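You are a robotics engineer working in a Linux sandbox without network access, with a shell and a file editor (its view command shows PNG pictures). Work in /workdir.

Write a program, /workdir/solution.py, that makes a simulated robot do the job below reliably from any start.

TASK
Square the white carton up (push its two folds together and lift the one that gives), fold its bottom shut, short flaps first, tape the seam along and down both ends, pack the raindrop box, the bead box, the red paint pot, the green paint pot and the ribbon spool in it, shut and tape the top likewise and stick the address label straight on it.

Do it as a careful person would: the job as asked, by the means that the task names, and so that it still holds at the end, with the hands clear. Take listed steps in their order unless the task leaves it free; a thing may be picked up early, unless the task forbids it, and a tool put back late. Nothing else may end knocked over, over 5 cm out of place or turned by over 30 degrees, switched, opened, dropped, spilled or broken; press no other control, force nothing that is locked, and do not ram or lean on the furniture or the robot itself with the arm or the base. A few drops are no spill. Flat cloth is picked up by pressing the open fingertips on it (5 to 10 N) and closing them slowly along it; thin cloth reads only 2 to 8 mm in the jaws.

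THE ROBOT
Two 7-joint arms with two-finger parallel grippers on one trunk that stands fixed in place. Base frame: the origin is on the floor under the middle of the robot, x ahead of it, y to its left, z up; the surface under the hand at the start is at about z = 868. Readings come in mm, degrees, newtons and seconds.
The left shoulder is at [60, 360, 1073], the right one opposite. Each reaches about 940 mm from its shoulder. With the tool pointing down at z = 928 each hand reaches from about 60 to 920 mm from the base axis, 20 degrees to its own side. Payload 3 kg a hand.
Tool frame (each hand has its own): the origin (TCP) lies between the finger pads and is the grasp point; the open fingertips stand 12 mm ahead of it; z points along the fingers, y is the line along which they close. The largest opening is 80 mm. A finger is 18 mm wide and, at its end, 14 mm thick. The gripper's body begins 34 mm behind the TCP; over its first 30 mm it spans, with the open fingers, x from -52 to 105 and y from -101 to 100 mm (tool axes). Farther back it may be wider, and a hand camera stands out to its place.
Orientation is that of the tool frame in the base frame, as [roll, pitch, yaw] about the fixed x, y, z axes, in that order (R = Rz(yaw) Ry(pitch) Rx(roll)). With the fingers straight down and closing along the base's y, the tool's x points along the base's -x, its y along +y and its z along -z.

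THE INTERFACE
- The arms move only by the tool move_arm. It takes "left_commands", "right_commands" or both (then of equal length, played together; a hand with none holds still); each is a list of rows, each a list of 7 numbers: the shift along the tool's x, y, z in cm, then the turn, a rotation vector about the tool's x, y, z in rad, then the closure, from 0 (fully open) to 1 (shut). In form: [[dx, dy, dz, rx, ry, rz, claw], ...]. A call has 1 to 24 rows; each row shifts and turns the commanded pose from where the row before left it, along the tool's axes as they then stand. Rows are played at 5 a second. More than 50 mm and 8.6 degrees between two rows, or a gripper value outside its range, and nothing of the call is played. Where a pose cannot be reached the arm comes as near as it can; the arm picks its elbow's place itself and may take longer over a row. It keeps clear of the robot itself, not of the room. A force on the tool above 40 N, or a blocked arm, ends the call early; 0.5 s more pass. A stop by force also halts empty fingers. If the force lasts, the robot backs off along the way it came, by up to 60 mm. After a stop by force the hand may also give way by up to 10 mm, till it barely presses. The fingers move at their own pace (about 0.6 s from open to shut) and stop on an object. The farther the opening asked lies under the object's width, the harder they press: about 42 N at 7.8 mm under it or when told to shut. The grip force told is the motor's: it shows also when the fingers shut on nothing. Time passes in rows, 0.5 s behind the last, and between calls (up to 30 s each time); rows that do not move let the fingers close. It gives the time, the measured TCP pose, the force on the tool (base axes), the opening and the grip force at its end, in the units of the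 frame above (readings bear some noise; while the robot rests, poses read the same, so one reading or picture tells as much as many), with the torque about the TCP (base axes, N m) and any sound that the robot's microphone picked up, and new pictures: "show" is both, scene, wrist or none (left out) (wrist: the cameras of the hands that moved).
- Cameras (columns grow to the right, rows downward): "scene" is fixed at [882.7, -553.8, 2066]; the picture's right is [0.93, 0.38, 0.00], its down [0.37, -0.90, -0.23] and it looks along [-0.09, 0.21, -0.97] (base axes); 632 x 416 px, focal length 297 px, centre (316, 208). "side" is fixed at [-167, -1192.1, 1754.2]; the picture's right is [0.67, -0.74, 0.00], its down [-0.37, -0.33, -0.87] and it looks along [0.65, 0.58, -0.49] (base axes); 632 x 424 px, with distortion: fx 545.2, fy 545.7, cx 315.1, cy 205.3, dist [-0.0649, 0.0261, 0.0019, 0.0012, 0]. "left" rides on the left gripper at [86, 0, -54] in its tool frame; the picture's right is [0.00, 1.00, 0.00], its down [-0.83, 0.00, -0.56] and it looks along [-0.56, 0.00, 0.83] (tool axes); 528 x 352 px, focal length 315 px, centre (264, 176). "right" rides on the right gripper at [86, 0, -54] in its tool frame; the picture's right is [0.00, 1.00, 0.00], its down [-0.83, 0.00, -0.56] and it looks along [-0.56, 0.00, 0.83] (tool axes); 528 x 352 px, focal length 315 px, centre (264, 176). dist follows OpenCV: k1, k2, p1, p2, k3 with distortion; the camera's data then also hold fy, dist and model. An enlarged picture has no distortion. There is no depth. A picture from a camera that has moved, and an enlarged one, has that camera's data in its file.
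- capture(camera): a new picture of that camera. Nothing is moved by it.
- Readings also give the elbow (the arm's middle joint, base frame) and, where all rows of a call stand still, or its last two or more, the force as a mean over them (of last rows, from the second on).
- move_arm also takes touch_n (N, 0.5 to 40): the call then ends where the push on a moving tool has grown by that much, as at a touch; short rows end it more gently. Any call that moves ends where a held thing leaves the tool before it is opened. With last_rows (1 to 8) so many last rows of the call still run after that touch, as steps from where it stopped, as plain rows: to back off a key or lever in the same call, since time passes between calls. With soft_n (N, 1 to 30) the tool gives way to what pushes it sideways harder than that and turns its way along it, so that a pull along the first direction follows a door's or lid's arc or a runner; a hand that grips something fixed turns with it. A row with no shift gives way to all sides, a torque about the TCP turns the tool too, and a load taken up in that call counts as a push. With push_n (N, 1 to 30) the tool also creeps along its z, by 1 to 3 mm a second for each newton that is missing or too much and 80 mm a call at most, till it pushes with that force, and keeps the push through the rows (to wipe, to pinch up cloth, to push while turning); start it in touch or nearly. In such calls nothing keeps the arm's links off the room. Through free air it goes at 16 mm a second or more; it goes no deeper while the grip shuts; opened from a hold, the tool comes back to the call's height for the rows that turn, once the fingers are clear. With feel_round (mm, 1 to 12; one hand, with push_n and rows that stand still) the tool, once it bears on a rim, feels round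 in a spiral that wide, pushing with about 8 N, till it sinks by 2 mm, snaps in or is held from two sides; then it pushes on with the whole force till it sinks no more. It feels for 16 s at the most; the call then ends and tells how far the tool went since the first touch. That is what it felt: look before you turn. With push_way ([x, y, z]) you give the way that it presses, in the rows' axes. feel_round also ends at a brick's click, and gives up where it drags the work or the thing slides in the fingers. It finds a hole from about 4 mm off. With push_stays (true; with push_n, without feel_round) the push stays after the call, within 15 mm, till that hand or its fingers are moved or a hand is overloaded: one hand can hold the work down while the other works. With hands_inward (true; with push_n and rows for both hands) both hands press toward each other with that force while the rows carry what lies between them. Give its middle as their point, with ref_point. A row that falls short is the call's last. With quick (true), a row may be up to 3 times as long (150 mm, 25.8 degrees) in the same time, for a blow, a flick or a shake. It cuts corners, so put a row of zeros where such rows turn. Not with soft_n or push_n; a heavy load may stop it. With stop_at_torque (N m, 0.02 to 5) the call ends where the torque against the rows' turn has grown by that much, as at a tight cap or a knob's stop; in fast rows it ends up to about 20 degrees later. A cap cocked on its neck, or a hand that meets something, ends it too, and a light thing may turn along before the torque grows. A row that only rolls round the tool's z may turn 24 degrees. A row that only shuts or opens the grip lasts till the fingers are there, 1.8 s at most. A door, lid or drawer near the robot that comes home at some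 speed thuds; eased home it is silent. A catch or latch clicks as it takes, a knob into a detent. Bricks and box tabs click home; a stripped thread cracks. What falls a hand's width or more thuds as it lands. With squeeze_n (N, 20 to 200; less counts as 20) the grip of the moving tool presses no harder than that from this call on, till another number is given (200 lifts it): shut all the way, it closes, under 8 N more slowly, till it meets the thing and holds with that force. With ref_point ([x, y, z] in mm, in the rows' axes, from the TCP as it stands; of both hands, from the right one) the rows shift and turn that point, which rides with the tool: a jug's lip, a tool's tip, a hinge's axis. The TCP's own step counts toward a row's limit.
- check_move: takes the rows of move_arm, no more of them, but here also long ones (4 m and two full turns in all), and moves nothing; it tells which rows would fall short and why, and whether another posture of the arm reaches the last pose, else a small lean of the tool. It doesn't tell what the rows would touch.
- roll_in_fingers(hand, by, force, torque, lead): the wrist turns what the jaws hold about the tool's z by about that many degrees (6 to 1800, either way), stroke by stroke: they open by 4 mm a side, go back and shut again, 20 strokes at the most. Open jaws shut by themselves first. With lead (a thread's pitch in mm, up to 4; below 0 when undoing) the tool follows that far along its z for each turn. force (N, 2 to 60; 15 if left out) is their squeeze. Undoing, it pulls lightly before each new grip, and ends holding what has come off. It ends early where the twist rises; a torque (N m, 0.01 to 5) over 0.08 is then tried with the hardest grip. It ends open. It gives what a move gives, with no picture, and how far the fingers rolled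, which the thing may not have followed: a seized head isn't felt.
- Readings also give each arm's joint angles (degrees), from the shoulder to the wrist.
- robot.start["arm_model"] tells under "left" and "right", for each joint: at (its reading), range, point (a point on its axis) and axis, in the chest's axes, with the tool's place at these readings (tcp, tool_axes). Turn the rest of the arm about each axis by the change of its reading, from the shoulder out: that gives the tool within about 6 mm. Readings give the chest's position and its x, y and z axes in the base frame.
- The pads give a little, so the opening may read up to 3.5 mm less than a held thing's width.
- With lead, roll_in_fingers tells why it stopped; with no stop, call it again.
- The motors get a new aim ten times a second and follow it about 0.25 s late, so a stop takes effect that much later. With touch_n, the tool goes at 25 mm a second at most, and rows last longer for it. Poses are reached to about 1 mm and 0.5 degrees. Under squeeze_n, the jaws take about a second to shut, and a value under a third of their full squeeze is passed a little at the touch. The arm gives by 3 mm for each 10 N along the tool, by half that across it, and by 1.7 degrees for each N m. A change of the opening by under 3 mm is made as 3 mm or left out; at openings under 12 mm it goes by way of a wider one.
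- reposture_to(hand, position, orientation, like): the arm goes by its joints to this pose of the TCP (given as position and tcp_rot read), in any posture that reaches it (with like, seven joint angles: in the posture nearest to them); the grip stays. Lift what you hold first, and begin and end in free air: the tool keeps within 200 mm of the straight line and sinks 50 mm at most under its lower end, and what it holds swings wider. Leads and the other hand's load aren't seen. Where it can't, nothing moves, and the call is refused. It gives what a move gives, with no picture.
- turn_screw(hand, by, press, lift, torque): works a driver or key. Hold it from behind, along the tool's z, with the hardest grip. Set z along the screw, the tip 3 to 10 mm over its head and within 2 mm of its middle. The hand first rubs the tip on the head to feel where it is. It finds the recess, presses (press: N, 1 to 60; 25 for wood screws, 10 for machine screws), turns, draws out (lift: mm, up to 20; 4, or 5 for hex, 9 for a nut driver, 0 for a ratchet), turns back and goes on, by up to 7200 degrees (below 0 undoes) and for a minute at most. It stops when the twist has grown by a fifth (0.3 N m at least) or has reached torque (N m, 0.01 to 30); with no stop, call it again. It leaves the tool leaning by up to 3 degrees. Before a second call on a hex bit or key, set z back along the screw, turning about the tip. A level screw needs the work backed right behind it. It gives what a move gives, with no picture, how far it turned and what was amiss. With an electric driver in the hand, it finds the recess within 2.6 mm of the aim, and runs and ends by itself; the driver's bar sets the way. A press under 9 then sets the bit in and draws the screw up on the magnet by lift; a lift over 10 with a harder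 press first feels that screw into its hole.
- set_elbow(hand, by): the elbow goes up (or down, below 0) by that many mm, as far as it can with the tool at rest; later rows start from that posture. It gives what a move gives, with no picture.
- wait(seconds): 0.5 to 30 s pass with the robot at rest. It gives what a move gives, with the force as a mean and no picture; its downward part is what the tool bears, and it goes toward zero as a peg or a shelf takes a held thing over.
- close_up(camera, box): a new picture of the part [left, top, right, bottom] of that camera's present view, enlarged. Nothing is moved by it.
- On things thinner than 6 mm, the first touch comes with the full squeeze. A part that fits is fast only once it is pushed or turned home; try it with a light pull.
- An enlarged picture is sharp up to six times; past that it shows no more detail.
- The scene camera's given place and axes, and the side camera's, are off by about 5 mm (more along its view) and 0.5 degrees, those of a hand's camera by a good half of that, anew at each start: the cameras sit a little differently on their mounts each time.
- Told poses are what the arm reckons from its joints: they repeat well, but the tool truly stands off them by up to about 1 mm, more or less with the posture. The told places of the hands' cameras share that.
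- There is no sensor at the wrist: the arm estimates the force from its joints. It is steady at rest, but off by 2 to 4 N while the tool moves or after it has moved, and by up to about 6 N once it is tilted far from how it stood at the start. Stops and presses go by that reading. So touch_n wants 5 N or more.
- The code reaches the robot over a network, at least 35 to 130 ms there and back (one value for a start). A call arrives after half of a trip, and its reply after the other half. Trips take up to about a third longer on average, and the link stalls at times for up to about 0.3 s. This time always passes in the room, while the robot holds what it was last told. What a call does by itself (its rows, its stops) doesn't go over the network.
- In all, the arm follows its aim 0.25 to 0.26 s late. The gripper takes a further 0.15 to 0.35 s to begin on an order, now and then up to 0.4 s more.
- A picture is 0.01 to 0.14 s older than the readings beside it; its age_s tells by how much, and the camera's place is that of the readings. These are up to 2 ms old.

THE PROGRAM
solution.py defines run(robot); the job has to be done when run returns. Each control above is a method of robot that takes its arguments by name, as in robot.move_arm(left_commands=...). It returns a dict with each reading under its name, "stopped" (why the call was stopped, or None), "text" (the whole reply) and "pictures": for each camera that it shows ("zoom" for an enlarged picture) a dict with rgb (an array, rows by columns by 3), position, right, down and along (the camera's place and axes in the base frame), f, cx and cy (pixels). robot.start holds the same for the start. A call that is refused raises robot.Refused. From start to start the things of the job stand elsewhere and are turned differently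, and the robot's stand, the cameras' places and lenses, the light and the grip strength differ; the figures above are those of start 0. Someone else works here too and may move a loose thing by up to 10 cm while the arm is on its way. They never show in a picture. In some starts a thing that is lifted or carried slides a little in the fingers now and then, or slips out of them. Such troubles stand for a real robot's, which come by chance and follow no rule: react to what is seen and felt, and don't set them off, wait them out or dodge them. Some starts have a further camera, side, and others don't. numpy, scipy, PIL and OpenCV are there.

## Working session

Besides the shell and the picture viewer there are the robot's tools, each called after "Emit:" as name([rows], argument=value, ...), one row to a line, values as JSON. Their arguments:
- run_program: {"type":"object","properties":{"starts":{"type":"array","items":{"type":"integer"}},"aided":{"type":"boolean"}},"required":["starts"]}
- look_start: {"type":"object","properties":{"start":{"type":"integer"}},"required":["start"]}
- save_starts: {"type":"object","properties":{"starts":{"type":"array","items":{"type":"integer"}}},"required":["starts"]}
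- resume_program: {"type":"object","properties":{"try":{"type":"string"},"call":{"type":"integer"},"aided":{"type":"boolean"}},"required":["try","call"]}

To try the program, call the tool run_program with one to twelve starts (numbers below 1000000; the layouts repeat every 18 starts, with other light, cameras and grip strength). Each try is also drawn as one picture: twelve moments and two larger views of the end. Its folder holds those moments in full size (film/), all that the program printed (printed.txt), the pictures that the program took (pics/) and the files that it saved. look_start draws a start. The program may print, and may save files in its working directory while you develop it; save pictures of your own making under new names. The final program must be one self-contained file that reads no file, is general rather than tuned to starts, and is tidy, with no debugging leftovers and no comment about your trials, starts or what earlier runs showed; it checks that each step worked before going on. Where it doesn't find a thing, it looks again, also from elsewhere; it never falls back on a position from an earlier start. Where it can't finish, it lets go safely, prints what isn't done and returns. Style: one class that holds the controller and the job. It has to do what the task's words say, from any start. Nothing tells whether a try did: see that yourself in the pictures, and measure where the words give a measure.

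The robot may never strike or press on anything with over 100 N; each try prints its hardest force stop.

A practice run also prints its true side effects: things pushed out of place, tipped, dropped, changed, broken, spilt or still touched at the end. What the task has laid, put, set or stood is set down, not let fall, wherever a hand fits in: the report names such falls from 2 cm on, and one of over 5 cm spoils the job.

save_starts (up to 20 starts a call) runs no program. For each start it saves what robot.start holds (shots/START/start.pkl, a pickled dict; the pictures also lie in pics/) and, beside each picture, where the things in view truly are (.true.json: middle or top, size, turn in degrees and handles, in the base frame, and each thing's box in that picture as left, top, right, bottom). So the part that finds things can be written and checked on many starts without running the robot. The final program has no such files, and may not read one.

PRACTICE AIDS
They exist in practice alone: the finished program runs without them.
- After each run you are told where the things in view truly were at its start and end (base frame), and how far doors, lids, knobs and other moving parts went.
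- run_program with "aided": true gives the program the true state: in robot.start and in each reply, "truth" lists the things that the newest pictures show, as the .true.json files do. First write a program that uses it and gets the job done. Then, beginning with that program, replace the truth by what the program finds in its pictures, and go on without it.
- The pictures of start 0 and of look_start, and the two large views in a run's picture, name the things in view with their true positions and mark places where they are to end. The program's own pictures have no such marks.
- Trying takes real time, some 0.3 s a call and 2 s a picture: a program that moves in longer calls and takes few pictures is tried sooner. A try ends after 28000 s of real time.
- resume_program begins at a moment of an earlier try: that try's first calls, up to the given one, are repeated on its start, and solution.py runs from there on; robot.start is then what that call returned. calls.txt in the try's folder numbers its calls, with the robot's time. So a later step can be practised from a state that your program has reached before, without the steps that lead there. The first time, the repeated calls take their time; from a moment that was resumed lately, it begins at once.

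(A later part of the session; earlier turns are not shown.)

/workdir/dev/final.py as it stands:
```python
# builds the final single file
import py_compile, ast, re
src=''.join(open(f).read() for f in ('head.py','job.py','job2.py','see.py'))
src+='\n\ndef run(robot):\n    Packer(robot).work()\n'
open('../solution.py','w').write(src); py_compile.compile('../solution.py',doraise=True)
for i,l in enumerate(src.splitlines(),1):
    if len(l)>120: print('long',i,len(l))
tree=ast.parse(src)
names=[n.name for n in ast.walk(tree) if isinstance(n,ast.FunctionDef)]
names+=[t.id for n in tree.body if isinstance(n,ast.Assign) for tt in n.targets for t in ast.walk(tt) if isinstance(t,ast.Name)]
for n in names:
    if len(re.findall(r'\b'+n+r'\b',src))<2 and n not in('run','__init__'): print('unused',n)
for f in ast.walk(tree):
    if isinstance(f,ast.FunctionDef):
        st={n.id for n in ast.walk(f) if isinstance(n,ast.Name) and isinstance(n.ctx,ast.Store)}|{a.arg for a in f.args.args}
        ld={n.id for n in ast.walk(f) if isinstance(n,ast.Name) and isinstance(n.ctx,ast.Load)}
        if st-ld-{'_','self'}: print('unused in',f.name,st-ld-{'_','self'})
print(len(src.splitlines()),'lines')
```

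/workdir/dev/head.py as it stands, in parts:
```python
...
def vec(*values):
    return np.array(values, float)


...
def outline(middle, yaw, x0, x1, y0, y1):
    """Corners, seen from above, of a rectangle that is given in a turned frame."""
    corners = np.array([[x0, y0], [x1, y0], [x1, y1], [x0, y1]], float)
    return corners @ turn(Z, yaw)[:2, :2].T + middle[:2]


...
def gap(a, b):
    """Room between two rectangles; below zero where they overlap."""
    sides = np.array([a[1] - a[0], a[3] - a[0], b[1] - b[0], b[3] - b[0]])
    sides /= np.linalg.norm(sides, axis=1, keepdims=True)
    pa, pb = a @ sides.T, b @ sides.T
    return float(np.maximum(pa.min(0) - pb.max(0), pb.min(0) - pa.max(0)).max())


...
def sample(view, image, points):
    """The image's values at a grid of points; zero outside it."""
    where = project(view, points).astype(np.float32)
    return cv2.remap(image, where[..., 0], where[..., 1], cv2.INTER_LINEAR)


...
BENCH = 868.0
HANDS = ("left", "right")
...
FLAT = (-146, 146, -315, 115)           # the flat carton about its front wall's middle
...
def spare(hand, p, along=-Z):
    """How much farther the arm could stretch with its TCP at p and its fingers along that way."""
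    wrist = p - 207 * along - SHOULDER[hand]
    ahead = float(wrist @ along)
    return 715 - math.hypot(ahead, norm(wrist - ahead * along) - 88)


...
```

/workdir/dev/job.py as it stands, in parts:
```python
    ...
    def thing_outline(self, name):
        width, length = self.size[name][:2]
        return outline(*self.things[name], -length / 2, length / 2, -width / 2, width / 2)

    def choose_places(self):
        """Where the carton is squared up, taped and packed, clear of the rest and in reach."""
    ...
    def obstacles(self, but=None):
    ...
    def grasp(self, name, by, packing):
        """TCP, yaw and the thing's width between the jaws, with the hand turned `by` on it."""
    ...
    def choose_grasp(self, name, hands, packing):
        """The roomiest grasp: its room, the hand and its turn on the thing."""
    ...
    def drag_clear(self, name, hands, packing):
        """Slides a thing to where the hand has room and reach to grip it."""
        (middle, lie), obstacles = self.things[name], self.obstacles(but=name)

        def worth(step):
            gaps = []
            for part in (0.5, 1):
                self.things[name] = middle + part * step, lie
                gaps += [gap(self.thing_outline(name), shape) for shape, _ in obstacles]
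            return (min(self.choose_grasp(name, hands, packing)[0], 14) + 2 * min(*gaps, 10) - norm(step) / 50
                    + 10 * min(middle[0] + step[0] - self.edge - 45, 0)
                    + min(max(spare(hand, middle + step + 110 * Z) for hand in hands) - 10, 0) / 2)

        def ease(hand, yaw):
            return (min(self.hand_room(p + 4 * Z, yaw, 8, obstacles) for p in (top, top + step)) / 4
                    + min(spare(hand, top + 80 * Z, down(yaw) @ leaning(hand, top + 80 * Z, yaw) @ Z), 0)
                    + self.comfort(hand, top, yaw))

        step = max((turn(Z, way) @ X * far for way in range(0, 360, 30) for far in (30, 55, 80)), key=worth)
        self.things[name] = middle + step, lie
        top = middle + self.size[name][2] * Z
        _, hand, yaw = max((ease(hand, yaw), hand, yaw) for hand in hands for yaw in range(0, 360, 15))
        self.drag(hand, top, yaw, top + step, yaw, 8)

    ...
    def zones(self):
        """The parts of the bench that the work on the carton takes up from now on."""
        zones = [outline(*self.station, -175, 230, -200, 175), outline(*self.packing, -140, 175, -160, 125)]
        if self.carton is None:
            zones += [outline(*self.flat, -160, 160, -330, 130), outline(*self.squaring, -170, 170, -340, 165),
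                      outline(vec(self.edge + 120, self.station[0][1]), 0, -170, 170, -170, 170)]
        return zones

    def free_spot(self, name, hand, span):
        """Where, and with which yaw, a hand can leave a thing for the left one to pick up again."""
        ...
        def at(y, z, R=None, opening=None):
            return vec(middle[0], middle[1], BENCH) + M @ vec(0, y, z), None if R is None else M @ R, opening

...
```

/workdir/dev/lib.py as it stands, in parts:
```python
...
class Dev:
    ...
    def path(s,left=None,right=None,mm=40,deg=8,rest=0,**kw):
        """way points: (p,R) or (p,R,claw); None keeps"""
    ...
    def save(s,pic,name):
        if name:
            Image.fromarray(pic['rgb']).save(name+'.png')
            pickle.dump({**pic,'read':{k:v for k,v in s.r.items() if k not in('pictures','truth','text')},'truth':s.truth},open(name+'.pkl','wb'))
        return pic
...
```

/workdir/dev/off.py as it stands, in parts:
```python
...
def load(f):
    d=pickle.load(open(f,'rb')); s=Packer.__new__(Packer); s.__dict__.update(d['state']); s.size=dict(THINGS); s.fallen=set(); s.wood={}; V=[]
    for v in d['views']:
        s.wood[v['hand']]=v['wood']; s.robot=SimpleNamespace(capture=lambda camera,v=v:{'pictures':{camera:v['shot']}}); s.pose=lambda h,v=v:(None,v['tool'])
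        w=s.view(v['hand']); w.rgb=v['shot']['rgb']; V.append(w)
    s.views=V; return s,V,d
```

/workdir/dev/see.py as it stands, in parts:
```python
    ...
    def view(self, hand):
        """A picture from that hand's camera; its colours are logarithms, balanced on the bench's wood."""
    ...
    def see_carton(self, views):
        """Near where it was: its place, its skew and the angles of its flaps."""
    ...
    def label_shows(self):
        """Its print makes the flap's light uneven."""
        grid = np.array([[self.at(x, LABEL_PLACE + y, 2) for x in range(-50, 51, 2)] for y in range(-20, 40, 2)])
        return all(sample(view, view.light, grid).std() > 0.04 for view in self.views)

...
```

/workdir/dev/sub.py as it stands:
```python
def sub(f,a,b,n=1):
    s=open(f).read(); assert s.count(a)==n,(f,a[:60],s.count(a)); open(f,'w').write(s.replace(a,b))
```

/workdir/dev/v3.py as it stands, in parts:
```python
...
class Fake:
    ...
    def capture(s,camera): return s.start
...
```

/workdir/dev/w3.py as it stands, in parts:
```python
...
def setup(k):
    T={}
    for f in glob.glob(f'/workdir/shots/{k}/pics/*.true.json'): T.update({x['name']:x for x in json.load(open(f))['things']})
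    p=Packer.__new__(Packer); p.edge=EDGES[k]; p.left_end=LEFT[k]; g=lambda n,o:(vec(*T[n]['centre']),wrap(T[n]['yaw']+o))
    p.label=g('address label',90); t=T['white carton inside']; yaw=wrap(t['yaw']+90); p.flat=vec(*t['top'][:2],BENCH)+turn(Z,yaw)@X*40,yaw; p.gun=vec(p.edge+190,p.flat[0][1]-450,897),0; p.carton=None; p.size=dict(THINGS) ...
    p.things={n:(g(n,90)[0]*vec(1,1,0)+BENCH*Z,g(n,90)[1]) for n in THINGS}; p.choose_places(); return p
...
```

View /workdir/pics/s.png

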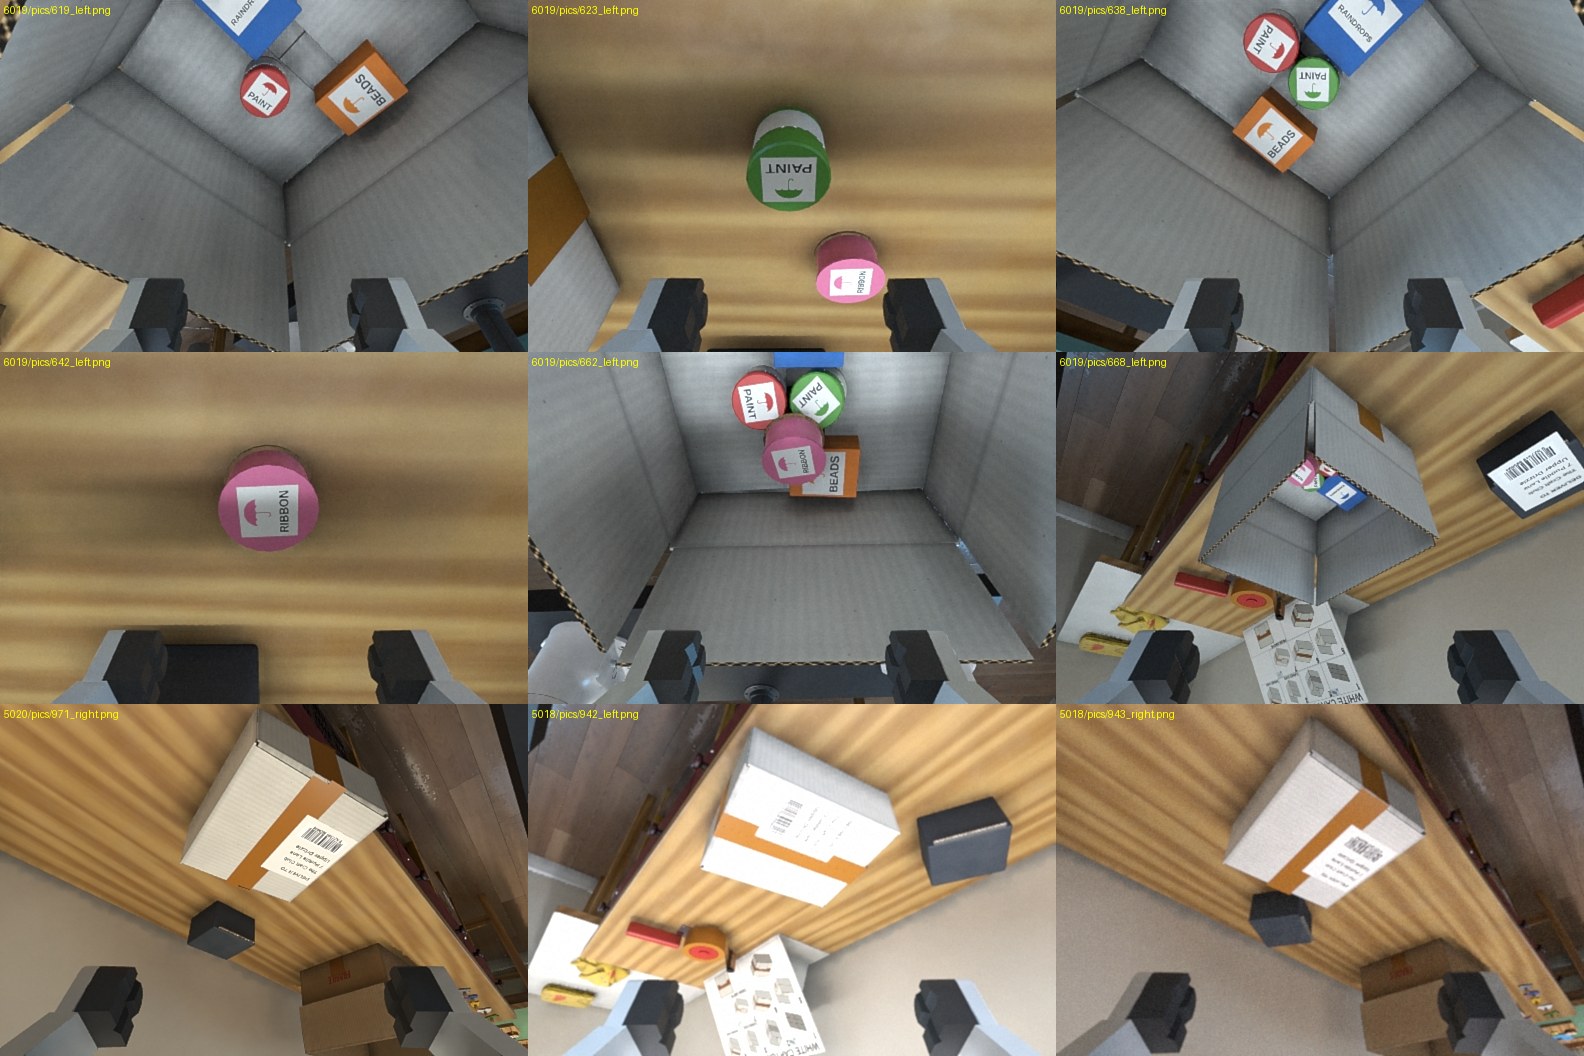

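```bash
cd /workdir/dev; cat off.py | head -30; python3 - <<'EOF'
import glob
from off import *
for r in sorted(glob.glob('/workdir/runs/104*')+glob.glob('/workdir/runs/110*')):
    fs=sorted(glob.glob(r+'/v*_carton.pkl'))[-2:]; out=[]
    for f in fs:
        s,views,d=load(f)
        s.flaps=(); s.carton=s.see_carton(views)[0]
        grid=np.array([[s.at(x,51+y,2) for x in range(-50,51,2)] for y in range(-20,40,2)])
        import off
        G=s.see_carton.__func__.__globals__
        out.append([round(float(G['sample'](v,v.light,grid).std()),3) for v in views])
    print(r[-4:],out)
EOF
cd ..; python3 - <<'EOF'
import numpy as np
def D(r):
    L=[l.split() for l in open(r+'/calls.txt')]
    t=[0]+[float(l[1]) for l in L]
    return [(int(l[0]),t[i+1]-t[i],l[3]) for i,l in enumerate(L)]
def diff(ra,rb):
    a,b=D(ra),D(rb)
    oa=np.percentile([x[1] for x in a if x[2]=='move_arm'],20); ob=np.percentile([x[1] for x in b if x[2]=='move_arm'],20)
    a=[(x[0],x[1]-oa) for x in a if x[1]-oa>.3]; b=[(x[0],x[1]-ob) for x in b if x[1]-ob>.3]
    n,m=len(a),len(b); C=np.zeros((n+1,m+1)); C[:,0]=np.arange(n+1)*.7; C[0]=np.arange(m+1)*.7
    for i in range(n):
        for j in range(m): C[i+1,j+1]=min(C[i,j]+min(abs(a[i][1]-b[j][1]),1.3),C[i,j+1]+.7,C[i+1,j]+.7)
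    i,j=n,m; out={}
    while i and j:
        d=abs(a[i-1][1]-b[j-1][1])
        if abs(C[i,j]-C[i-1,j-1]-min(d,1.3))<1e-9:
            if d>.35: out[a[i-1][0]]=round(float(a[i-1][1]-b[j-1][1]),1)
            i-=1;j-=1
        elif abs(C[i,j]-C[i-1,j]-.7)<1e-9: out[a[i-1][0]]='x'; i-=1
        else: j-=1
    return out
ds=[diff('runs/111_start5021',f'runs/111_start{k}') for k in (5014,5016,5017,5018,6016)]
print([(k,[d.get(k) for d in ds]) for k in sorted(ds[0]) if sum(k in d for d in ds)>=5])
print([(x[0],x[2][:3]) for x in D('runs/111_start5021') if x[2] not in('move_arm','capture')])
EOF
```

```text
# offline access to dumped views
import pickle,glob,sys,numpy as np
from types import SimpleNamespace
exec(''.join(open('/workdir/dev/'+f).read() for f in ('head.py','job.py','job2.py','see.py')))
from PIL import Image
np.set_printoptions(precision=2,suppress=True,linewidth=170)
def load(f):
    d=pickle.load(open(f,'rb')); s=Packer.__new__(Packer); s.__dict__.update(d['state']); s.size=dict(THINGS); s.fallen=set(); s.wood={}; V=[]
    for v in d['views']:
        s.wood[v['hand']]=v['wood']; s.robot=SimpleNamespace(capture=lambda camera,v=v:{'pictures':{camera:v['shot']}}); s.pose=lambda h,v=v:(None,v['tool'])
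        w=s.view(v['hand']); w.rgb=v['shot']['rgb']; V.append(w)
    s.views=V; return s,V,d
1009 [[0.003, 0.009], [0.113, 0.134]]
1011 [[0.01, 0.008], [0.142, 0.097]]
2000 [[0.011, 0.007], [0.011, 0.008]]
2002 [[0.001, 0.009], [0.052, 0.123]]
2008 [[0.007, 0.012], [0.112, 0.13]]
2009 [[0.011, 0.01], [0.162, 0.127]]
3001 [[0.01, 0.008], [0.121, 0.157]]
3004 [[0.008, 0.008], [0.008, 0.008]]
5006 [[0.002, 0.011], [0.111, 0.141]]
5013 [[0.001, 0.007], [0.056, 0.107]]
[(3, ['x', 0.7, 0.7, 0.8, 0.7]), (47, [-0.5, -0.5, -0.8, -0.4, -0.6]), (75, [0.5, 0.4, 0.4, 0.4, 0.4]), (117, [-0.5, -0.8, -0.7, 0.6, -0.8]), (193, [0.6, 0.5, 0.4, 0.5, 0.5]), (207, ['x', 0.7, 1.1, 'x', 0.9]), (349, ['x', 0.7, 0.8, 'x', 0.7]), (430, [1.0, 1.2, 0.5, 0.5, 'x']), (435, [0.7, 1.1, 'x', 1.2, 'x']), (495, ['x', 'x', 'x', 'x', 0.9]), (496, [-2.0, -0.4, -0.8, -0.7, 'x']), (519, ['x', -2.6, -0.9, -1.0, -1.9]), (542, ['x', 'x', 'x', -2.8, -0.9]), (582, [0.6, 0.8, 0.8, 0.5, 0.4]), (598, [1.4, 0.7, 0.9, 0.5, 0.9]), (601, ['x', 0.6, 0.4, 'x', 'x']), (604, [-0.4, -0.4, -0.4, -0.4, -0.6]), (675, [0.4, -2.0, -0.6, 0.5, 'x'])]
[(116, 'rep'), (175, 'rep'), (202, 'rep'), (266, 'wai'), (291, 'rep'), (348, 'rep'), (380, 'rep'), (423, 'rep'), (435, 'rep'), (605, 'rep'), (670, 'wai'), (675, 'rep'), (699, 'rep'), (756, 'rep')]
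```

```bash
cd /workdir/dev; cat > _ed.py <<'EOF'
from sub import sub
sub('see.py', "return all(sample(view, view.light, grid).std() > 0.04 for view in self.views)", "return any(sample(view, view.light, grid).std() > 0.04 for view in self.views)")
EOF
python3 _ed.py; rm _ed.py; sed -n 343,352p ../runs/111_start5021/calls.txt | tr '\n' ';'; cat > ../solution.py <<'EOF'
def run(robot):
    print(robot.start["text"][:1500])
    for c in ("scene", "right"):
        robot.capture(camera=c)
EOF
```

```text
343 504.6 s move_arm;344 506.0 s move_arm;345 507.4 s move_arm;346 508.6 s move_arm;347 509.6 s move_arm;348 511.2 s reposture_to;349 514.2 s move_arm;350 516.4 s move_arm;351 518.6 s move_arm;352 519.6 s move_arm;
```

Emit:
resume_program(try="111_start5021", call=348, aided=true)

```text
start 5021: the program ran to its end; ended at 511 s after 2 calls; force stops 1, the hardest at 40 N; side effects: order carton front bottom is still touched; order gun is still touched; picture: runs/112_start5021/film.png
truly, at the start (base frame, mm): white carton middle [610.0, -80.0, 870.0], turned -90.0 degrees; raindrop box middle [645.0, 97.0, 884.0], turned 3.0 degrees; white carton inside top [570.0, -80.0, 971.0], turned -90.0 degrees; bead box middle [632.0, 287.0, 885.0], turned 33.0 degrees; red paint pot middle [499.0, 150.0, 890.0], turned -123.0 degrees; green paint pot middle [492.0, 313.0, 890.0], turned 19.0 degrees; ribbon spool middle [479.0, 242.0, 881.0], turned -117.0 degrees; address label middle [758.0, 150.0, 943.0], turned -90.0 degrees; white carton back wall middle [610.0, -280.0, 881.0], turned to 178.0 degrees (shut 90.0, open 0.0); white carton left wall middle [610.0, -65.0, 877.0], turned to 2.0 degrees (shut 90.0, open 0.0); white carton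 back bottom flap middle [514.0, -280.0, 881.0], turned to 0.0 degrees (shut 90.0, open 0.0); white carton right wall middle [610.0, -295.0, 873.0], turned to 2.0 degrees (shut 90.0, open 0.0); white carton left bottom flap middle [518.0, -65.0, 877.0], turned to 0.0 degrees (shut 90.0, open 0.0); white carton back top flap middle [706.0, -280.0, 881.0], turned to 0.0 degrees (shut 90.0, open 0.0); white carton front bottom flap middle [514.0, -80.0, 870.0], turned to 0.0 degrees (shut 90.0, open 0.0); white carton right bottom flap middle [518.0, -295.0, 873.0], turned to -0.0 degrees (shut 90.0, open 0.0)
truly, at the end (base frame, mm): white carton middle [546.0, 12.0, 1014.0], turned -164.0 degrees; raindrop box middle [601.0, 165.0, 884.0], turned 90.0 degrees; white carton inside top [574.0, -85.0, 1054.0], turned -164.0 degrees; bead box middle [632.0, 287.0, 885.0], turned 33.0 degrees; red paint pot middle [499.0, 166.0, 890.0], turned -126.0 degrees; green paint pot middle [492.0, 313.0, 890.0], turned 19.0 degrees; ribbon spool middle [479.0, 242.0, 881.0], turned -117.0 degrees; address label middle [758.0, 150.0, 943.0], turned -90.0 degrees; white carton front bottom flap middle [560.0, -36.0, 1060.0], turned to 90.2 degrees (shut 90.0, open 0.0); red tape gun middle [492.0, -111.0, 1224.0], turned 13.0 degrees; white carton left bottom flap middle [637.0, -67.0, 1056.0], turned to 90.0 degrees (shut 90.0, open 0.0); white carton right bottom flap middle [510.0, -105.0, 1056.0], turned to 90.0 degrees (shut 90.0, open 0.0); white carton back bottom flap middle [586.0, -135.0, 1060.0], turned to 90.2 degrees (shut 90.0, open 0.0); white carton front top flap middle [546.0, 11.0, 918.0], turned to 1.0 degrees (shut 90.0, open 0.0); white carton left wall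 middle [686.0, -53.0, 1014.0], turned to 89.3 degrees (shut 90.0, open 0.0); white carton right wall middle [461.0, -118.0, 1014.0], turned to 89.3 degrees (shut 90.0, open 0.0)
truly, parts that move: white carton back wall turns from 90 (shut) to 0 (open) degrees: 178 at the start, 75.6 to 178 on the way, 90.7 at the end; white carton left wall turns from 90 (shut) to 0 (open) degrees: 2 at the start, 2 to 104.4 on the way, 89.3 at the end; white carton back bottom flap turns from 90 (shut) to 0 (open) degrees: 0 at the start, -24.4 to 90.2 on the way, 90.2 at the end; white carton right wall turns from 90 (shut) to 0 (open) degrees: 2 at the start, 2 to 104.4 on the way, 89.3 at the end; white carton left bottom flap turns from 90 (shut) to 0 (open) degrees: 0 at the start, 0 to 107 on the way, 90 at the end; white carton back top flap turns from 90 (shut) to 0 (open) degrees: 0 at the start, -0.4 to 2.1 on the way, 0.6 at the end; white carton front bottom flap turns from 90 (shut) to 0 (open) degrees: 0 at the start, -24 to 90.2 on the way, 90.2 at the end; white carton right bottom flap turns from 90 (shut) to 0 (open) degrees: -0 at the start, -0 to 106.4 on the way, 90 at the end
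time_s: 511.2
left_position: [549.1, 1.4, 1076.8]
left_tcp_rot: [-129.2, 0.3, -163.5]
left_ft_force: [-3.7, 4.8, 29.1]
left_ft_torque: [-0.41, 0.03, 0.0]
left_gripper_width: 0.0
left_grip_force: 29.2
left_joint angles: [35.0, -0.3, -1.6, 128.0, 74.6, 31.1, -10.5]
left_elbow: [127.9, 315.9, 1388.9]
right_position: [472.5, -117.8, 1256.8]
right_tcp_rot: [24.1, -74.9, -96.7]
right_ft_force: [2.1, 1.8, 3.1]
right_ft_torque: [-0.83, -0.42, 0.51]
right_gripper_width: 21.8
right_grip_force: 38.2
right_joint angles: [-8.0, -7.3, 10.0, 130.9, 94.0, 111.6, 52.5]
right_elbow: [102.0, -351.1, 1397.0]
chest position: [-0.2, 0.0, 1073.1]
chest axes: [[1.0, 0.0, 0.0005], [0.0, 1.0, 0.0], [-0.0005, 0.0, 1.0]]
stops so far: 1, the hardest at 40 N
```

```bash
cd /workdir; cat > solution.py <<'EOF'
def run(robot):
    print(robot.start["stopped"], robot.start["left_position"], robot.start["right_position"])
EOF
for s in 5021 5017; do awk 'NR<=348{printf "%s:%.1f%s ", $1, $2-p, ($4=="move_arm"?"":substr($4,1,1)); p=$2}' runs/111_start$s/calls.txt | tr ' ' '\n' | awk -F: '$2+0>1.05 || $2~/[a-z]/' | tr '\n' ' '; echo; echo; done
```

```text
1:1.2 2:3.0 3:3.9 4:0.1c 5:0.2c 6:1.6 7:0.1c 8:0.2c 9:1.8 10:0.1c 11:0.1c 12:3.9 13:2.2 14:0.1c 15:1.9 16:0.1c 17:1.9 18:0.1c 19:1.4 20:0.1c 21:1.9 22:0.1c 23:2.3 24:1.3 25:0.1c 26:1.4 27:2.9 29:3.0 42:1.8 43:1.8 44:2.6 45:1.2 46:0.1c 47:1.4 49:1.2 50:0.1c 51:1.5 52:2.3 54:3.0 68:1.2 69:1.7 70:2.3 71:1.2 72:0.1c 74:3.0 75:2.2 76:1.2 77:4.4 78:2.9 80:3.0 87:1.8 88:1.8 89:2.2 90:0.1c 91:2.1 92:3.8 93:0.1c 94:0.2c 95:3.2 96:4.1 97:1.7 98:3.1 112:2.8 113:1.9 114:2.4 115:3.0 116:2.1r 117:3.6 118:0.1c 119:0.1c 120:3.6 121:3.1 122:2.6 123:0.1c 124:0.1c 125:1.3 126:2.8 127:2.5 129:1.5 142:1.6 143:4.6 144:2.6 145:2.2 150:1.2 151:5.4 152:1.4 153:1.6 154:5.4 155:2.2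 163:1.5 164:3.8 165:1.6 166:5.5 170:1.2 171:1.1 172:1.7 173:1.8 174:4.5 175:1.5r 176:3.0 177:0.1c 178:0.1c 179:2.4 180:4.3 181:1.6 182:3.4 183:1.6 190:2.2 191:5.5 192:1.5 193:5.9 194:2.3 195:1.4 196:2.7 197:2.7 198:1.2 199:2.0 201:5.0 202:1.3r 203:3.0 204:0.1c 205:0.1c 206:3.2 207:4.0 208:1.4 221:1.2 222:1.4 223:1.4 224:1.4 225:1.4 226:1.2 227:2.6 228:2.0 241:1.2 242:1.4 243:1.4 244:1.4 245:1.4 246:1.2 247:2.6 248:1.8 249:2.8 250:3.8 251:1.6 252:1.2 253:1.2 254:1.2 255:1.2 256:3.0 257:1.2 258:1.2 259:4.8 260:1.6 261:1.2 262:1.2 263:1.2 266:12.6w 267:3.7 268:2.7 269:3.8 270:0.1c 271:0.1c 272:2.6 273:3.1 274:0.1c 275:3.9 276:3.0 277:2.6 278:1.2 279:1.2 289:1.3 290:0.1c 291:1.3r 292:2.2 293:0.1c 294:3.1 295:1.8 296:1.6 297:1.8 298:0.1c 299:5.1 300:2.2 301:0.1c 302:2.3 303:0.1c 304:2.2 305:0.1c 306:2.0 316:1.6 317:1.4 318:1.8 319:0.1c 320:1.3 330:1.4 331:1.4 332:1.6 333:1.3 334:3.3 344:1.4 345:1.4 346:1.2 348:1.6r 

1:1.2 2:3.1 3:2.1r 4:3.2 5:0.1c 6:0.1c 7:1.6 8:0.0c 9:0.2c 10:1.7 11:0.1c 12:0.1c 13:3.7 14:2.2 15:0.0c 16:1.7 17:0.1c 18:1.4 19:0.1c 20:1.9 21:0.0c 22:2.1 23:1.2 24:0.1c 25:1.4 26:4.2 28:3.0 41:1.2 42:1.8 43:4.2 44:1.1 45:0.1c 47:3.0 48:2.2 49:1.1 50:4.5 51:1.6 53:3.0 60:1.5 61:1.8 62:2.2 63:0.1c 64:1.6 65:0.1c 66:2.1 67:1.2 68:0.1c 70:3.0 71:1.8 72:1.1 73:3.7 74:2.4 76:2.9 83:1.8 84:1.7 85:2.2 86:0.1c 87:2.0 88:3.8 89:0.0c 90:0.1c 91:3.2 92:3.5 94:3.0 109:2.5 110:1.8 111:2.4 112:3.1 113:4.3 114:0.1c 115:0.1c 116:2.9 117:3.7 118:2.8 119:0.1c 120:0.1c 121:1.3 122:2.7 123:2.5 139:1.6 140:4.6 141:2.5 142:2.2 147:1.2 148:5.3 149:1.4 150:1.6 151:5.4 152:2.2 160:1.5 161:3.8 162:1.6 163:5.3 167:1.3 169:1.8 170:1.8 171:4.3 172:3.0 173:0.1c 174:0.1c 175:3.1 176:4.7 177:1.6 178:3.1 179:1.6 186:2.0 187:5.4 188:1.4 189:5.5 190:2.4 191:1.4 192:2.5 193:2.5 195:2.7 196:2.0r 198:5.4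 199:2.9 200:0.1c 201:0.1c 202:3.2 203:2.9 204:1.4 218:1.2 219:1.3 220:1.4 221:1.4 222:1.3 223:1.2 224:2.6 225:2.0 237:1.4 238:1.3 239:1.4 240:1.4 241:1.4 242:1.1 243:2.6 244:1.6 245:2.7 246:3.8 247:1.6 248:1.2 249:1.1 250:1.2 251:1.3 252:3.0 253:1.1 254:1.2 255:4.8 256:1.5 257:1.2 258:1.2 259:1.1 262:12.5w 263:3.7 264:2.6 265:1.9r 266:3.7 267:0.1c 268:0.1c 269:2.4 270:3.0 271:0.1c 272:3.2 273:2.2 274:2.4 275:1.2 276:1.1 286:1.2 287:0.1c 288:1.9r 289:2.0 290:0.1c 291:3.0 292:1.8 293:1.6 294:1.7 295:0.1c 296:5.0 297:2.0 298:0.1c 299:2.1 300:0.1c 301:2.7 302:0.1c 303:2.7 316:1.6 317:1.3 318:1.8 319:0.1c 320:1.2 326:1.6 330:1.4 331:1.4 332:1.5 333:1.4 334:3.2 345:1.4 346:1.4 347:1.1 
```

```bash
cd /workdir; cat > solution.py <<'EOF'
def run(robot):
    s = robot.start
    print(s["stopped"], s["text"][-45:], s["left_ft_force"], s["right_ft_force"], s["right_position"], s["right_tcp_rot"], s["right_joint angles"], s["left_elbow"], s["right_elbow"])
    q = list(s["right_joint angles"]); by = q[0] + 8; q[0] -= by; q[2] += by
    r = robot.reposture_to(hand="right", position=s["right_position"], orientation=s["right_tcp_rot"], like=q)
    print(r["stopped"], r["text"][:300], r["right_position"], r["right_ft_force"], r["left_ft_force"])
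EOF
```

```text
(no output)
```

Emit:
resume_program(try="111_start5021", call=347, aided=true)

```text
start 5021: the program ran to its end; ended at 511 s after 1 calls; force stops 1, the hardest at 40 N; side effects: order carton front bottom is still touched; order gun is still touched; picture: runs/113_start5021/film.png
truly, at the start (base frame, mm): white carton middle [610.0, -80.0, 870.0], turned -90.0 degrees; raindrop box middle [645.0, 97.0, 884.0], turned 3.0 degrees; white carton inside top [570.0, -80.0, 971.0], turned -90.0 degrees; bead box middle [632.0, 287.0, 885.0], turned 33.0 degrees; red paint pot middle [499.0, 150.0, 890.0], turned -123.0 degrees; green paint pot middle [492.0, 313.0, 890.0], turned 19.0 degrees; ribbon spool middle [479.0, 242.0, 881.0], turned -117.0 degrees; address label middle [758.0, 150.0, 943.0], turned -90.0 degrees; white carton back wall middle [610.0, -280.0, 881.0], turned to 178.0 degrees (shut 90.0, open 0.0); white carton left wall middle [610.0, -65.0, 877.0], turned to 2.0 degrees (shut 90.0, open 0.0); white carton back bottom flap middle [514.0, -280.0, 881.0], turned to 0.0 degrees (shut 90.0, open 0.0); white carton right wall middle [610.0, -295.0, 873.0], turned to 2.0 degrees (shut 90.0, open 0.0); white carton left bottom flap middle [518.0, -65.0, 877.0], turned to 0.0 degrees (shut 90.0, open 0.0); white carton back top flap middle [706.0, -280.0, 881.0], turned to 0.0 degrees (shut 90.0, open 0.0); white carton front bottom flap middle [514.0, -80.0, 870.0], turned to 0.0 degrees (shut 90.0, open 0.0); white carton right bottom flap middle [518.0, -295.0, 873.0], turned to -0.0 degrees (shut 90.0, open 0.0)
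truly, at the end (base frame, mm): white carton middle [546.0, 12.0, 1014.0], turned -164.0 degrees; raindrop box middle [601.0, 165.0, 884.0], turned 90.0 degrees; white carton inside top [574.0, -85.0, 1054.0], turned -164.0 degrees; bead box middle [632.0, 287.0, 885.0], turned 33.0 degrees; red paint pot middle [499.0, 166.0, 890.0], turned -126.0 degrees; green paint pot middle [492.0, 313.0, 890.0], turned 19.0 degrees; ribbon spool middle [479.0, 242.0, 881.0], turned -117.0 degrees; address label middle [758.0, 150.0, 943.0], turned -90.0 degrees; white carton front bottom flap middle [560.0, -36.0, 1060.0], turned to 90.2 degrees (shut 90.0, open 0.0); red tape gun middle [491.0, -111.0, 1223.0], turned 13.0 degrees; white carton left bottom flap middle [637.0, -67.0, 1056.0], turned to 90.0 degrees (shut 90.0, open 0.0); white carton right bottom flap middle [510.0, -105.0, 1056.0], turned to 90.0 degrees (shut 90.0, open 0.0); white carton back bottom flap middle [586.0, -135.0, 1060.0], turned to 90.2 degrees (shut 90.0, open 0.0); white carton front top flap middle [546.0, 11.0, 918.0], turned to 0.9 degrees (shut 90.0, open 0.0); white carton left wall middle [686.0, -53.0, 1014.0], turned to 89.3 degrees (shut 90.0, open 0.0); white carton right wall middle [461.0, -118.0, 1014.0], turned to 89.3 degrees (shut 90.0, open 0.0)
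truly, parts that move: white carton back wall turns from 90 (shut) to 0 (open) degrees: 178 at the start, 75.6 to 178 on the way, 90.7 at the end; white carton left wall turns from 90 (shut) to 0 (open) degrees: 2 at the start, 2 to 104.4 on the way, 89.3 at the end; white carton back bottom flap turns from 90 (shut) to 0 (open) degrees: 0 at the start, -24.4 to 90.2 on the way, 90.2 at the end; white carton right wall turns from 90 (shut) to 0 (open) degrees: 2 at the start, 2 to 104.4 on the way, 89.3 at the end; white carton left bottom flap turns from 90 (shut) to 0 (open) degrees: 0 at the start, 0 to 107 on the way, 90 at the end; white carton back top flap turns from 90 (shut) to 0 (open) degrees: 0 at the start, -0.4 to 2.1 on the way, 0.6 at the end; white carton front bottom flap turns from 90 (shut) to 0 (open) degrees: 0 at the start, -24 to 90.2 on the way, 90.2 at the end; white carton right bottom flap turns from 90 (shut) to 0 (open) degrees: -0 at the start, -0 to 106.4 on the way, 90 at the end
None 0, 1.0]]
stops so far: 1, the hardest at 40 N [-2.8, 3.8, 28.9] [3.5, 2.0, 1.7] [472.2, -116.8, 1256.0] [24.1, -74.9, -96.8] [-33.1, -8.7, 33.9, 131.1, 96.2, 114.7, 52.7] [127.9, 314.9, 1388.9] [102.0, -332.1, 1396.0]
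None time_s: 511.1
left_position: [549.1, 1.4, 1076.8]
left_tcp_rot: [-129.2, 0.3, -163.5]
left_ft_force: [-3.4, 4.0, 28.9]
left_ft_torque: [-0.42, -0.01, 0.02]
left_gripper_width: 0.0
left_grip_force: 29.9
left_joint angles: [35.0, -0.3, -1.6, 128.0, 74.6, 31.0, -10.5]
left_elbow: [127.9, 314.9, 1388.9] [471.4, -117.3, 1256.4] [3.4, 3.1, 4.1] [-3.4, 4.0, 28.9]
```

```bash
cd /workdir; cat > solution.py <<'EOF'
def run(robot):
    s = robot.start
    print(s["stopped"], s["text"][-45:], s["left_position"], s["right_position"])
EOF
```

```text
(no output)
```

Emit:
resume_program(try="111_start5021", call=76, aided=true)

```text
start 5021: the program ran to its end; ended at 91 s after 0 calls; force stops 1, the hardest at 40 N; side effects: order raindrops is still touched; picture: runs/114_start5021/film.png
truly, at the start (base frame, mm): white carton middle [610.0, -80.0, 870.0], turned -90.0 degrees; raindrop box middle [645.0, 97.0, 884.0], turned 3.0 degrees; white carton inside top [570.0, -80.0, 971.0], turned -90.0 degrees; bead box middle [632.0, 287.0, 885.0], turned 33.0 degrees; red paint pot middle [499.0, 150.0, 890.0], turned -123.0 degrees; green paint pot middle [492.0, 313.0, 890.0], turned 19.0 degrees; ribbon spool middle [479.0, 242.0, 881.0], turned -117.0 degrees; address label middle [758.0, 150.0, 943.0], turned -90.0 degrees; white carton back wall middle [610.0, -280.0, 881.0], turned to 178.0 degrees (shut 90.0, open 0.0); white carton left wall middle [610.0, -65.0, 877.0], turned to 2.0 degrees (shut 90.0, open 0.0); white carton back bottom flap middle [514.0, -280.0, 881.0], turned to 0.0 degrees (shut 90.0, open 0.0); white carton right wall middle [610.0, -295.0, 873.0], turned to 2.0 degrees (shut 90.0, open 0.0); white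 carton left bottom flap middle [518.0, -65.0, 877.0], turned to 0.0 degrees (shut 90.0, open 0.0); white carton back top flap middle [706.0, -280.0, 881.0], turned to 0.0 degrees (shut 90.0, open 0.0); white carton front bottom flap middle [514.0, -80.0, 870.0], turned to 0.0 degrees (shut 90.0, open 0.0); white carton right bottom flap middle [518.0, -295.0, 873.0], turned to -0.0 degrees (shut 90.0, open 0.0)
truly, at the end (base frame, mm): white carton middle [597.0, -101.0, 870.0], turned -84.0 degrees; raindrop box middle [606.0, 57.0, 899.0], turned 3.0 degrees; white carton inside top [558.0, -105.0, 971.0], turned -84.0 degrees; bead box middle [632.0, 287.0, 885.0], turned 33.0 degrees; red paint pot middle [499.0, 150.0, 890.0], turned -123.0 degrees; green paint pot middle [492.0, 313.0, 890.0], turned 19.0 degrees; ribbon spool middle [479.0, 242.0, 881.0], turned -117.0 degrees; address label middle [758.0, 150.0, 943.0], turned -90.0 degrees; white carton left wall middle [596.0, -86.0, 877.0], turned to 2.0 degrees (shut 90.0, open 0.0); white carton left top flap middle [688.0, -77.0, 877.0], turned to 0.0 degrees (shut 90.0, open 0.0); white carton front top flap middle [693.0, -92.0, 870.0], turned to 0.0 degrees (shut 90.0, open 0.0); white carton left bottom flap middle [504.0, -95.0, 877.0], turned to 0.0 degrees (shut 90.0, open 0.0); white carton front bottom flap middle [502.0, -110.0, 870.0], turned to 0.0 degrees (shut 90.0, open 0.0); label feeder middle [781.0, 150.0, 905.0], turned -90.0 degrees; third bench drawer middle [606.0, 58.0, 695.0], slid to 0.0 (shut 0.0, open 360.0); white carton back wall middle [617.0, -300.0, 881.0], turned to 178.0 degrees (shut 90.0, open 0.0)
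truly, parts that move: white carton back wall turns from 90 (shut) to 0 (open) degrees: 178 at the start, 178 to 178 on the way, 178 at the end; white carton left wall turns from 90 (shut) to 0 (open) degrees: 2 at the start, 2 to 2 on the way, 2 at the end; white carton back bottom flap turns from 90 (shut) to 0 (open) degrees: 0 at the start, 0 to 0 on the way, 0 at the end; white carton right wall turns from 90 (shut) to 0 (open) degrees: 2 at the start, 2 to 2 on the way, 2 at the end; white carton left bottom flap turns from 90 (shut) to 0 (open) degrees: 0 at the start, 0 to 0 on the way, 0 at the end; white carton back top flap turns from 90 (shut) to 0 (open) degrees: 0 at the start, 0 to 0 on the way, 0 at the end; white carton front bottom flap turns from 90 (shut) to 0 (open) degrees: 0 at the start, 0 to 0 on the way, 0 at the end; white carton right bottom flap turns from 90 (shut) to 0 (open) degrees: -0 at the start, -0 to -0 on the way, -0 at the end
None 0, 1.0]]
stops so far: 1, the hardest at 40 N [606.1, 55.9, 906.4] [379.8, -479.6, 1229.6]
```

```bash
cd /workdir; python3 - <<'EOF'
import glob,os,json
from PIL import Image,ImageDraw
for r in (5021,5017):
    P=sorted((int(os.path.basename(f).split('_')[0]),f) for f in glob.glob(f'runs/111_start{r}/pics/*.json'))
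    P=[(n,f) for n,f in P if 0<n<100]
    print(r,[(os.path.basename(f)[:5],[round(x) for x in json.load(open(f))['position']]) for n,f in P])
    if r==5021: fs=[f[:-4]+'png' for n,f in P if 24<n<85]
W=Image.new('RGB',(528*2,352*2))
for i,f in enumerate(fs[:4]):
    im=Image.open(f).convert('RGB'); ImageDraw.Draw(im).text((4,4),f[14:],fill=(255,255,0)); W.paste(im,(528*(i%2),352*(i//2)))
W.save('pics/s.png')
EOF
```

```text
5021 [('005_l', [304, 60, 1307]), ('006_r', [304, -480, 1305]), ('008_l', [290, 60, 1293]), ('009_r', [289, -480, 1291]), ('011_l', [368, 121, 1326]), ('012_r', [368, -419, 1323]), ('016_l', [284, 336, 1232]), ('018_l', [429, 316, 1233]), ('021_l', [278, 300, 1233]), ('023_l', [310, 242, 1232]), ('025_l', [456, 185, 1232]), ('029_l', [641, 185, 1027]), ('054_l', [612, 135, 1027]), ('059_l', [627, 155, 1026]), ('085_l', [598, 140, 1027])]
5017 [('006_l', [305, 59, 1307]), ('007_r', [305, -480, 1306]), ('009_l', [290, 59, 1292]), ('011_r', [290, -480, 1292]), ('013_l', [369, 120, 1326]), ('014_r', [369, -419, 1325]), ('018_l', [319, 343, 1232]), ('020_l', [429, 318, 1233]), ('023_l', [451, 277, 1233]), ('025_l', [491, 174, 1232]), ('029_l', [610, 136, 1027]), ('055_l', [583, 148, 1028]), ('077_l', [322, 266, 1232]), ('080_l', [375, 188, 1232]), ('083_l', [473, 87, 1039])]
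```

View /workdir/pics/s.png

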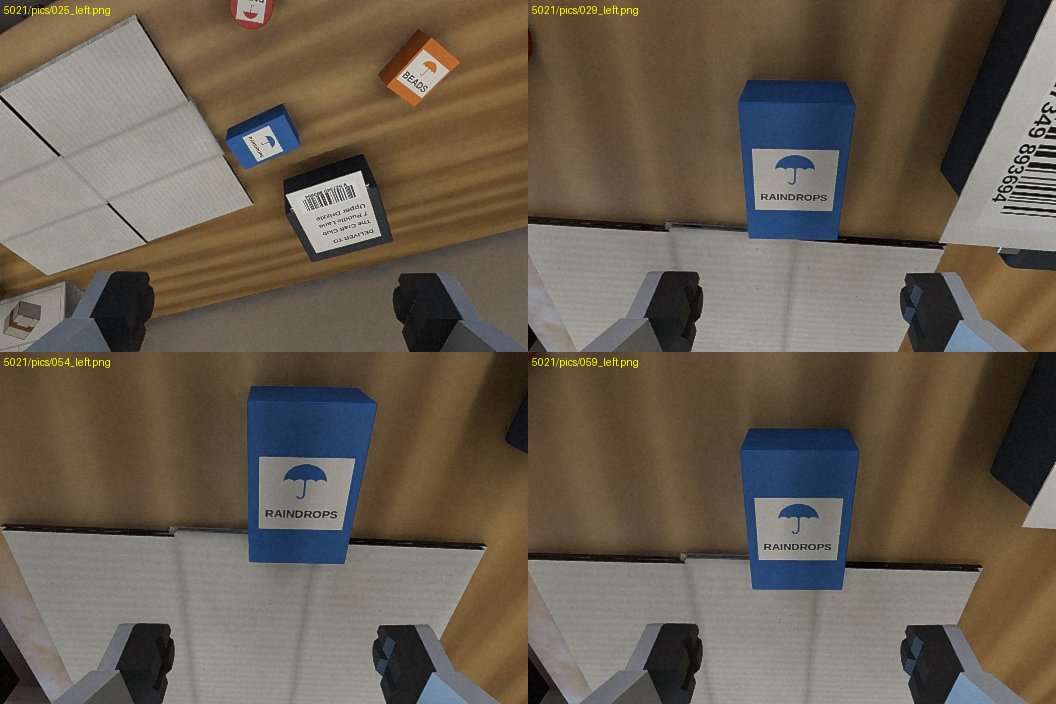

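```bash
cd /workdir/dev; cat > _ed.py <<'EOF'
from sub import sub
sub('job.py', '''        (middle, lie), obstacles = self.things[name], self.obstacles(but=name)

        def worth(step):''', '''        (middle, lie), obstacles = self.things[name], self.obstacles(but=name)
        if self.carton is None:
            obstacles.append((outline(*self.flat, *FLAT), BENCH + 10))

        def worth(step):''')
EOF
python3 _ed.py; rm _ed.py; head -c 1500 w5.py; ls ../shots | tr '\n' ' '; grep -n "def survey" -A22 aid.py | head -50
```

```text
from w3 import *
ROLL=[-600,-630,-700,-640,-670,-640,-560,-570,-705,-590,-630,-555,-680,-535,-675,-545,-765,-505]
for k in range(18):
    p=setup(k); p.gun=vec(p.edge+185,ROLL[k]-11,897),10; p.choose_places(); middle,yaw=p.station; feeder=p.feeder_outline(); roll=p.gun[0]+turn(Z,10)@GUN_ROLL
    behind_gun = outline(vec(p.edge + 385, roll[1]), 0, 0, 200, -300, 150)
    body = outline(middle, yaw, -HALF_LONG, HALF_LONG, -HALF_WIDE, HALF_WIDE)
    T=[body[:, 0].min() - p.edge + 10,gap(body, feeder) - 20,gap(outline(middle, yaw, 0, 200, -35, 35), feeder) - 10,gap(outline(middle, yaw, 100, 260, -280, 0), behind_gun),body[:, 1].min() - roll[1] - 260,spare("left", middle + turn(Z, yaw) @ vec(40, LONG_HINGE, 300)) - 10,middle[0] - 520, 652 - middle[0]]
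    h=middle+turn(Z,yaw)@X*-388
    print(k,middle[:2],round(yaw,1),np.array(T).astype(int),round(math.hypot(h[0]-60,h[1]+360)))
0 1 10 101 11 12 13 14 15 16 17 18 19 2 20 202 21 22 23 24 25 26 27 28 29 3 303 4 404 5 505 6 606 7 707 8 808 9 
```

```bash
cd /workdir/dev; sed -n 1,/^if/p w3.py | head -24; cat > w6.py <<'EOF'
import sys,io,contextlib
with contextlib.redirect_stdout(io.StringIO()):
    from w3 import *
ROLL=[-600,-630,-700,-640,-670,-640,-560,-570,-705,-590,-630,-555,-680,-535,-675,-545,-765,-505]
for k in range(18):
    p=setup(k); p.gun=vec(p.edge+185,ROLL[k]-11,897),10; p.choose_places(); out=[]
    p.drag=lambda *a:None
    for name in sorted(p.things,key=lambda n:-p.things[n][0][1]):
        if min(gap(p.thing_outline(name),z) for z in p.zones())>0 and spare("left",p.things[name][0]+135*Z)>5: continue
        for _ in range(4):
            room,hand,by=p.choose_grasp(name,HANDS,False); q,yaw,span=p.grasp(name,by,False)
            if room>=3 and spare(hand,q+60*Z)>=0: break
            m=p.things[name][0]; p.drag_clear(name,(hand,) if room<3 else HANDS,False)
            out.append(f"{name[:5]} room {room:.0f} step {(p.things[name][0]-m)[:2].round()} flatgap {gap(p.thing_outline(name),outline(*p.flat,*FLAT)):.0f} -> room {p.choose_grasp(name,HANDS,False)[0]:.0f}")
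        spot,yaw=p.free_spot(name,hand,span); p.things[name]=spot,yaw+(0 if span==p.size[name][0] else 90)
    if out: print(k,'; '.join(out))
EOF
python3 w6.py
```

```text
from ov import *
import json
EDGES=[510,425,432,435,385,372,375,488,385,470,437,452,520,490,385,485,430,430]
LEFT=[378,321,324,320,273,324,424,420,270,374,300,420,340,474,320,400,320,474]
def setup(k):
    T={}
    for f in glob.glob(f'/workdir/shots/{k}/pics/*.true.json'): T.update({x['name']:x for x in json.load(open(f))['things']})
    p=Packer.__new__(Packer); p.edge=EDGES[k]; p.left_end=LEFT[k]; g=lambda n,o:(vec(*T[n]['centre']),wrap(T[n]['yaw']+o))
    p.label=g('address label',90); t=T['white carton inside']; yaw=wrap(t['yaw']+90); p.flat=vec(*t['top'][:2],BENCH)+turn(Z,yaw)@X*40,yaw; p.gun=vec(p.edge+190,p.flat[0][1]-450,897),0; p.carton=None; p.size=dict(THINGS); p.fallen=set()
    p.things={n:(g(n,90)[0]*vec(1,1,0)+BENCH*Z,g(n,90)[1]) for n in THINGS}; p.choose_places(); return p
if __name__=='__main__':
8 bead  room -7 step [-26.  15.] flatgap 128 -> room 19
9 raind room -2 step [ 0. 30.] flatgap 68 -> room 19
11 raind room -10 step [-55.   0.] flatgap 24 -> room 45
13 raind room -5 step [-26.  15.] flatgap 25 -> room 21
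17 raind room -25 step [-80.   0.] flatgap 21 -> room 32
```

```bash
cd /workdir/dev; python3 final.py; diff ../solution.py bak/solution_111.py; cp head.py job.py job2.py see.py bak/; cp ../solution.py bak/solution_115.py; python3 -c "print([(s, s%18) for s in (7002,7004,7007,7008,7010,7011,7013,7014,7015,7016,7018,7019)])"
```

```text
1643 lines
556,557d555
<         if self.carton is None:
<             obstacles.append((outline(*self.flat, *FLAT), BENCH + 10))
1541c1539
<         return any(sample(view, view.light, grid).std() > 0.04 for view in self.views)
---
>         return all(sample(view, view.light, grid).std() > 0.04 for view in self.views)
[(7002, 0), (7004, 2), (7007, 5), (7008, 6), (7010, 8), (7011, 9), (7013, 11), (7014, 12), (7015, 13), (7016, 14), (7018, 16), (7019, 17)]
```

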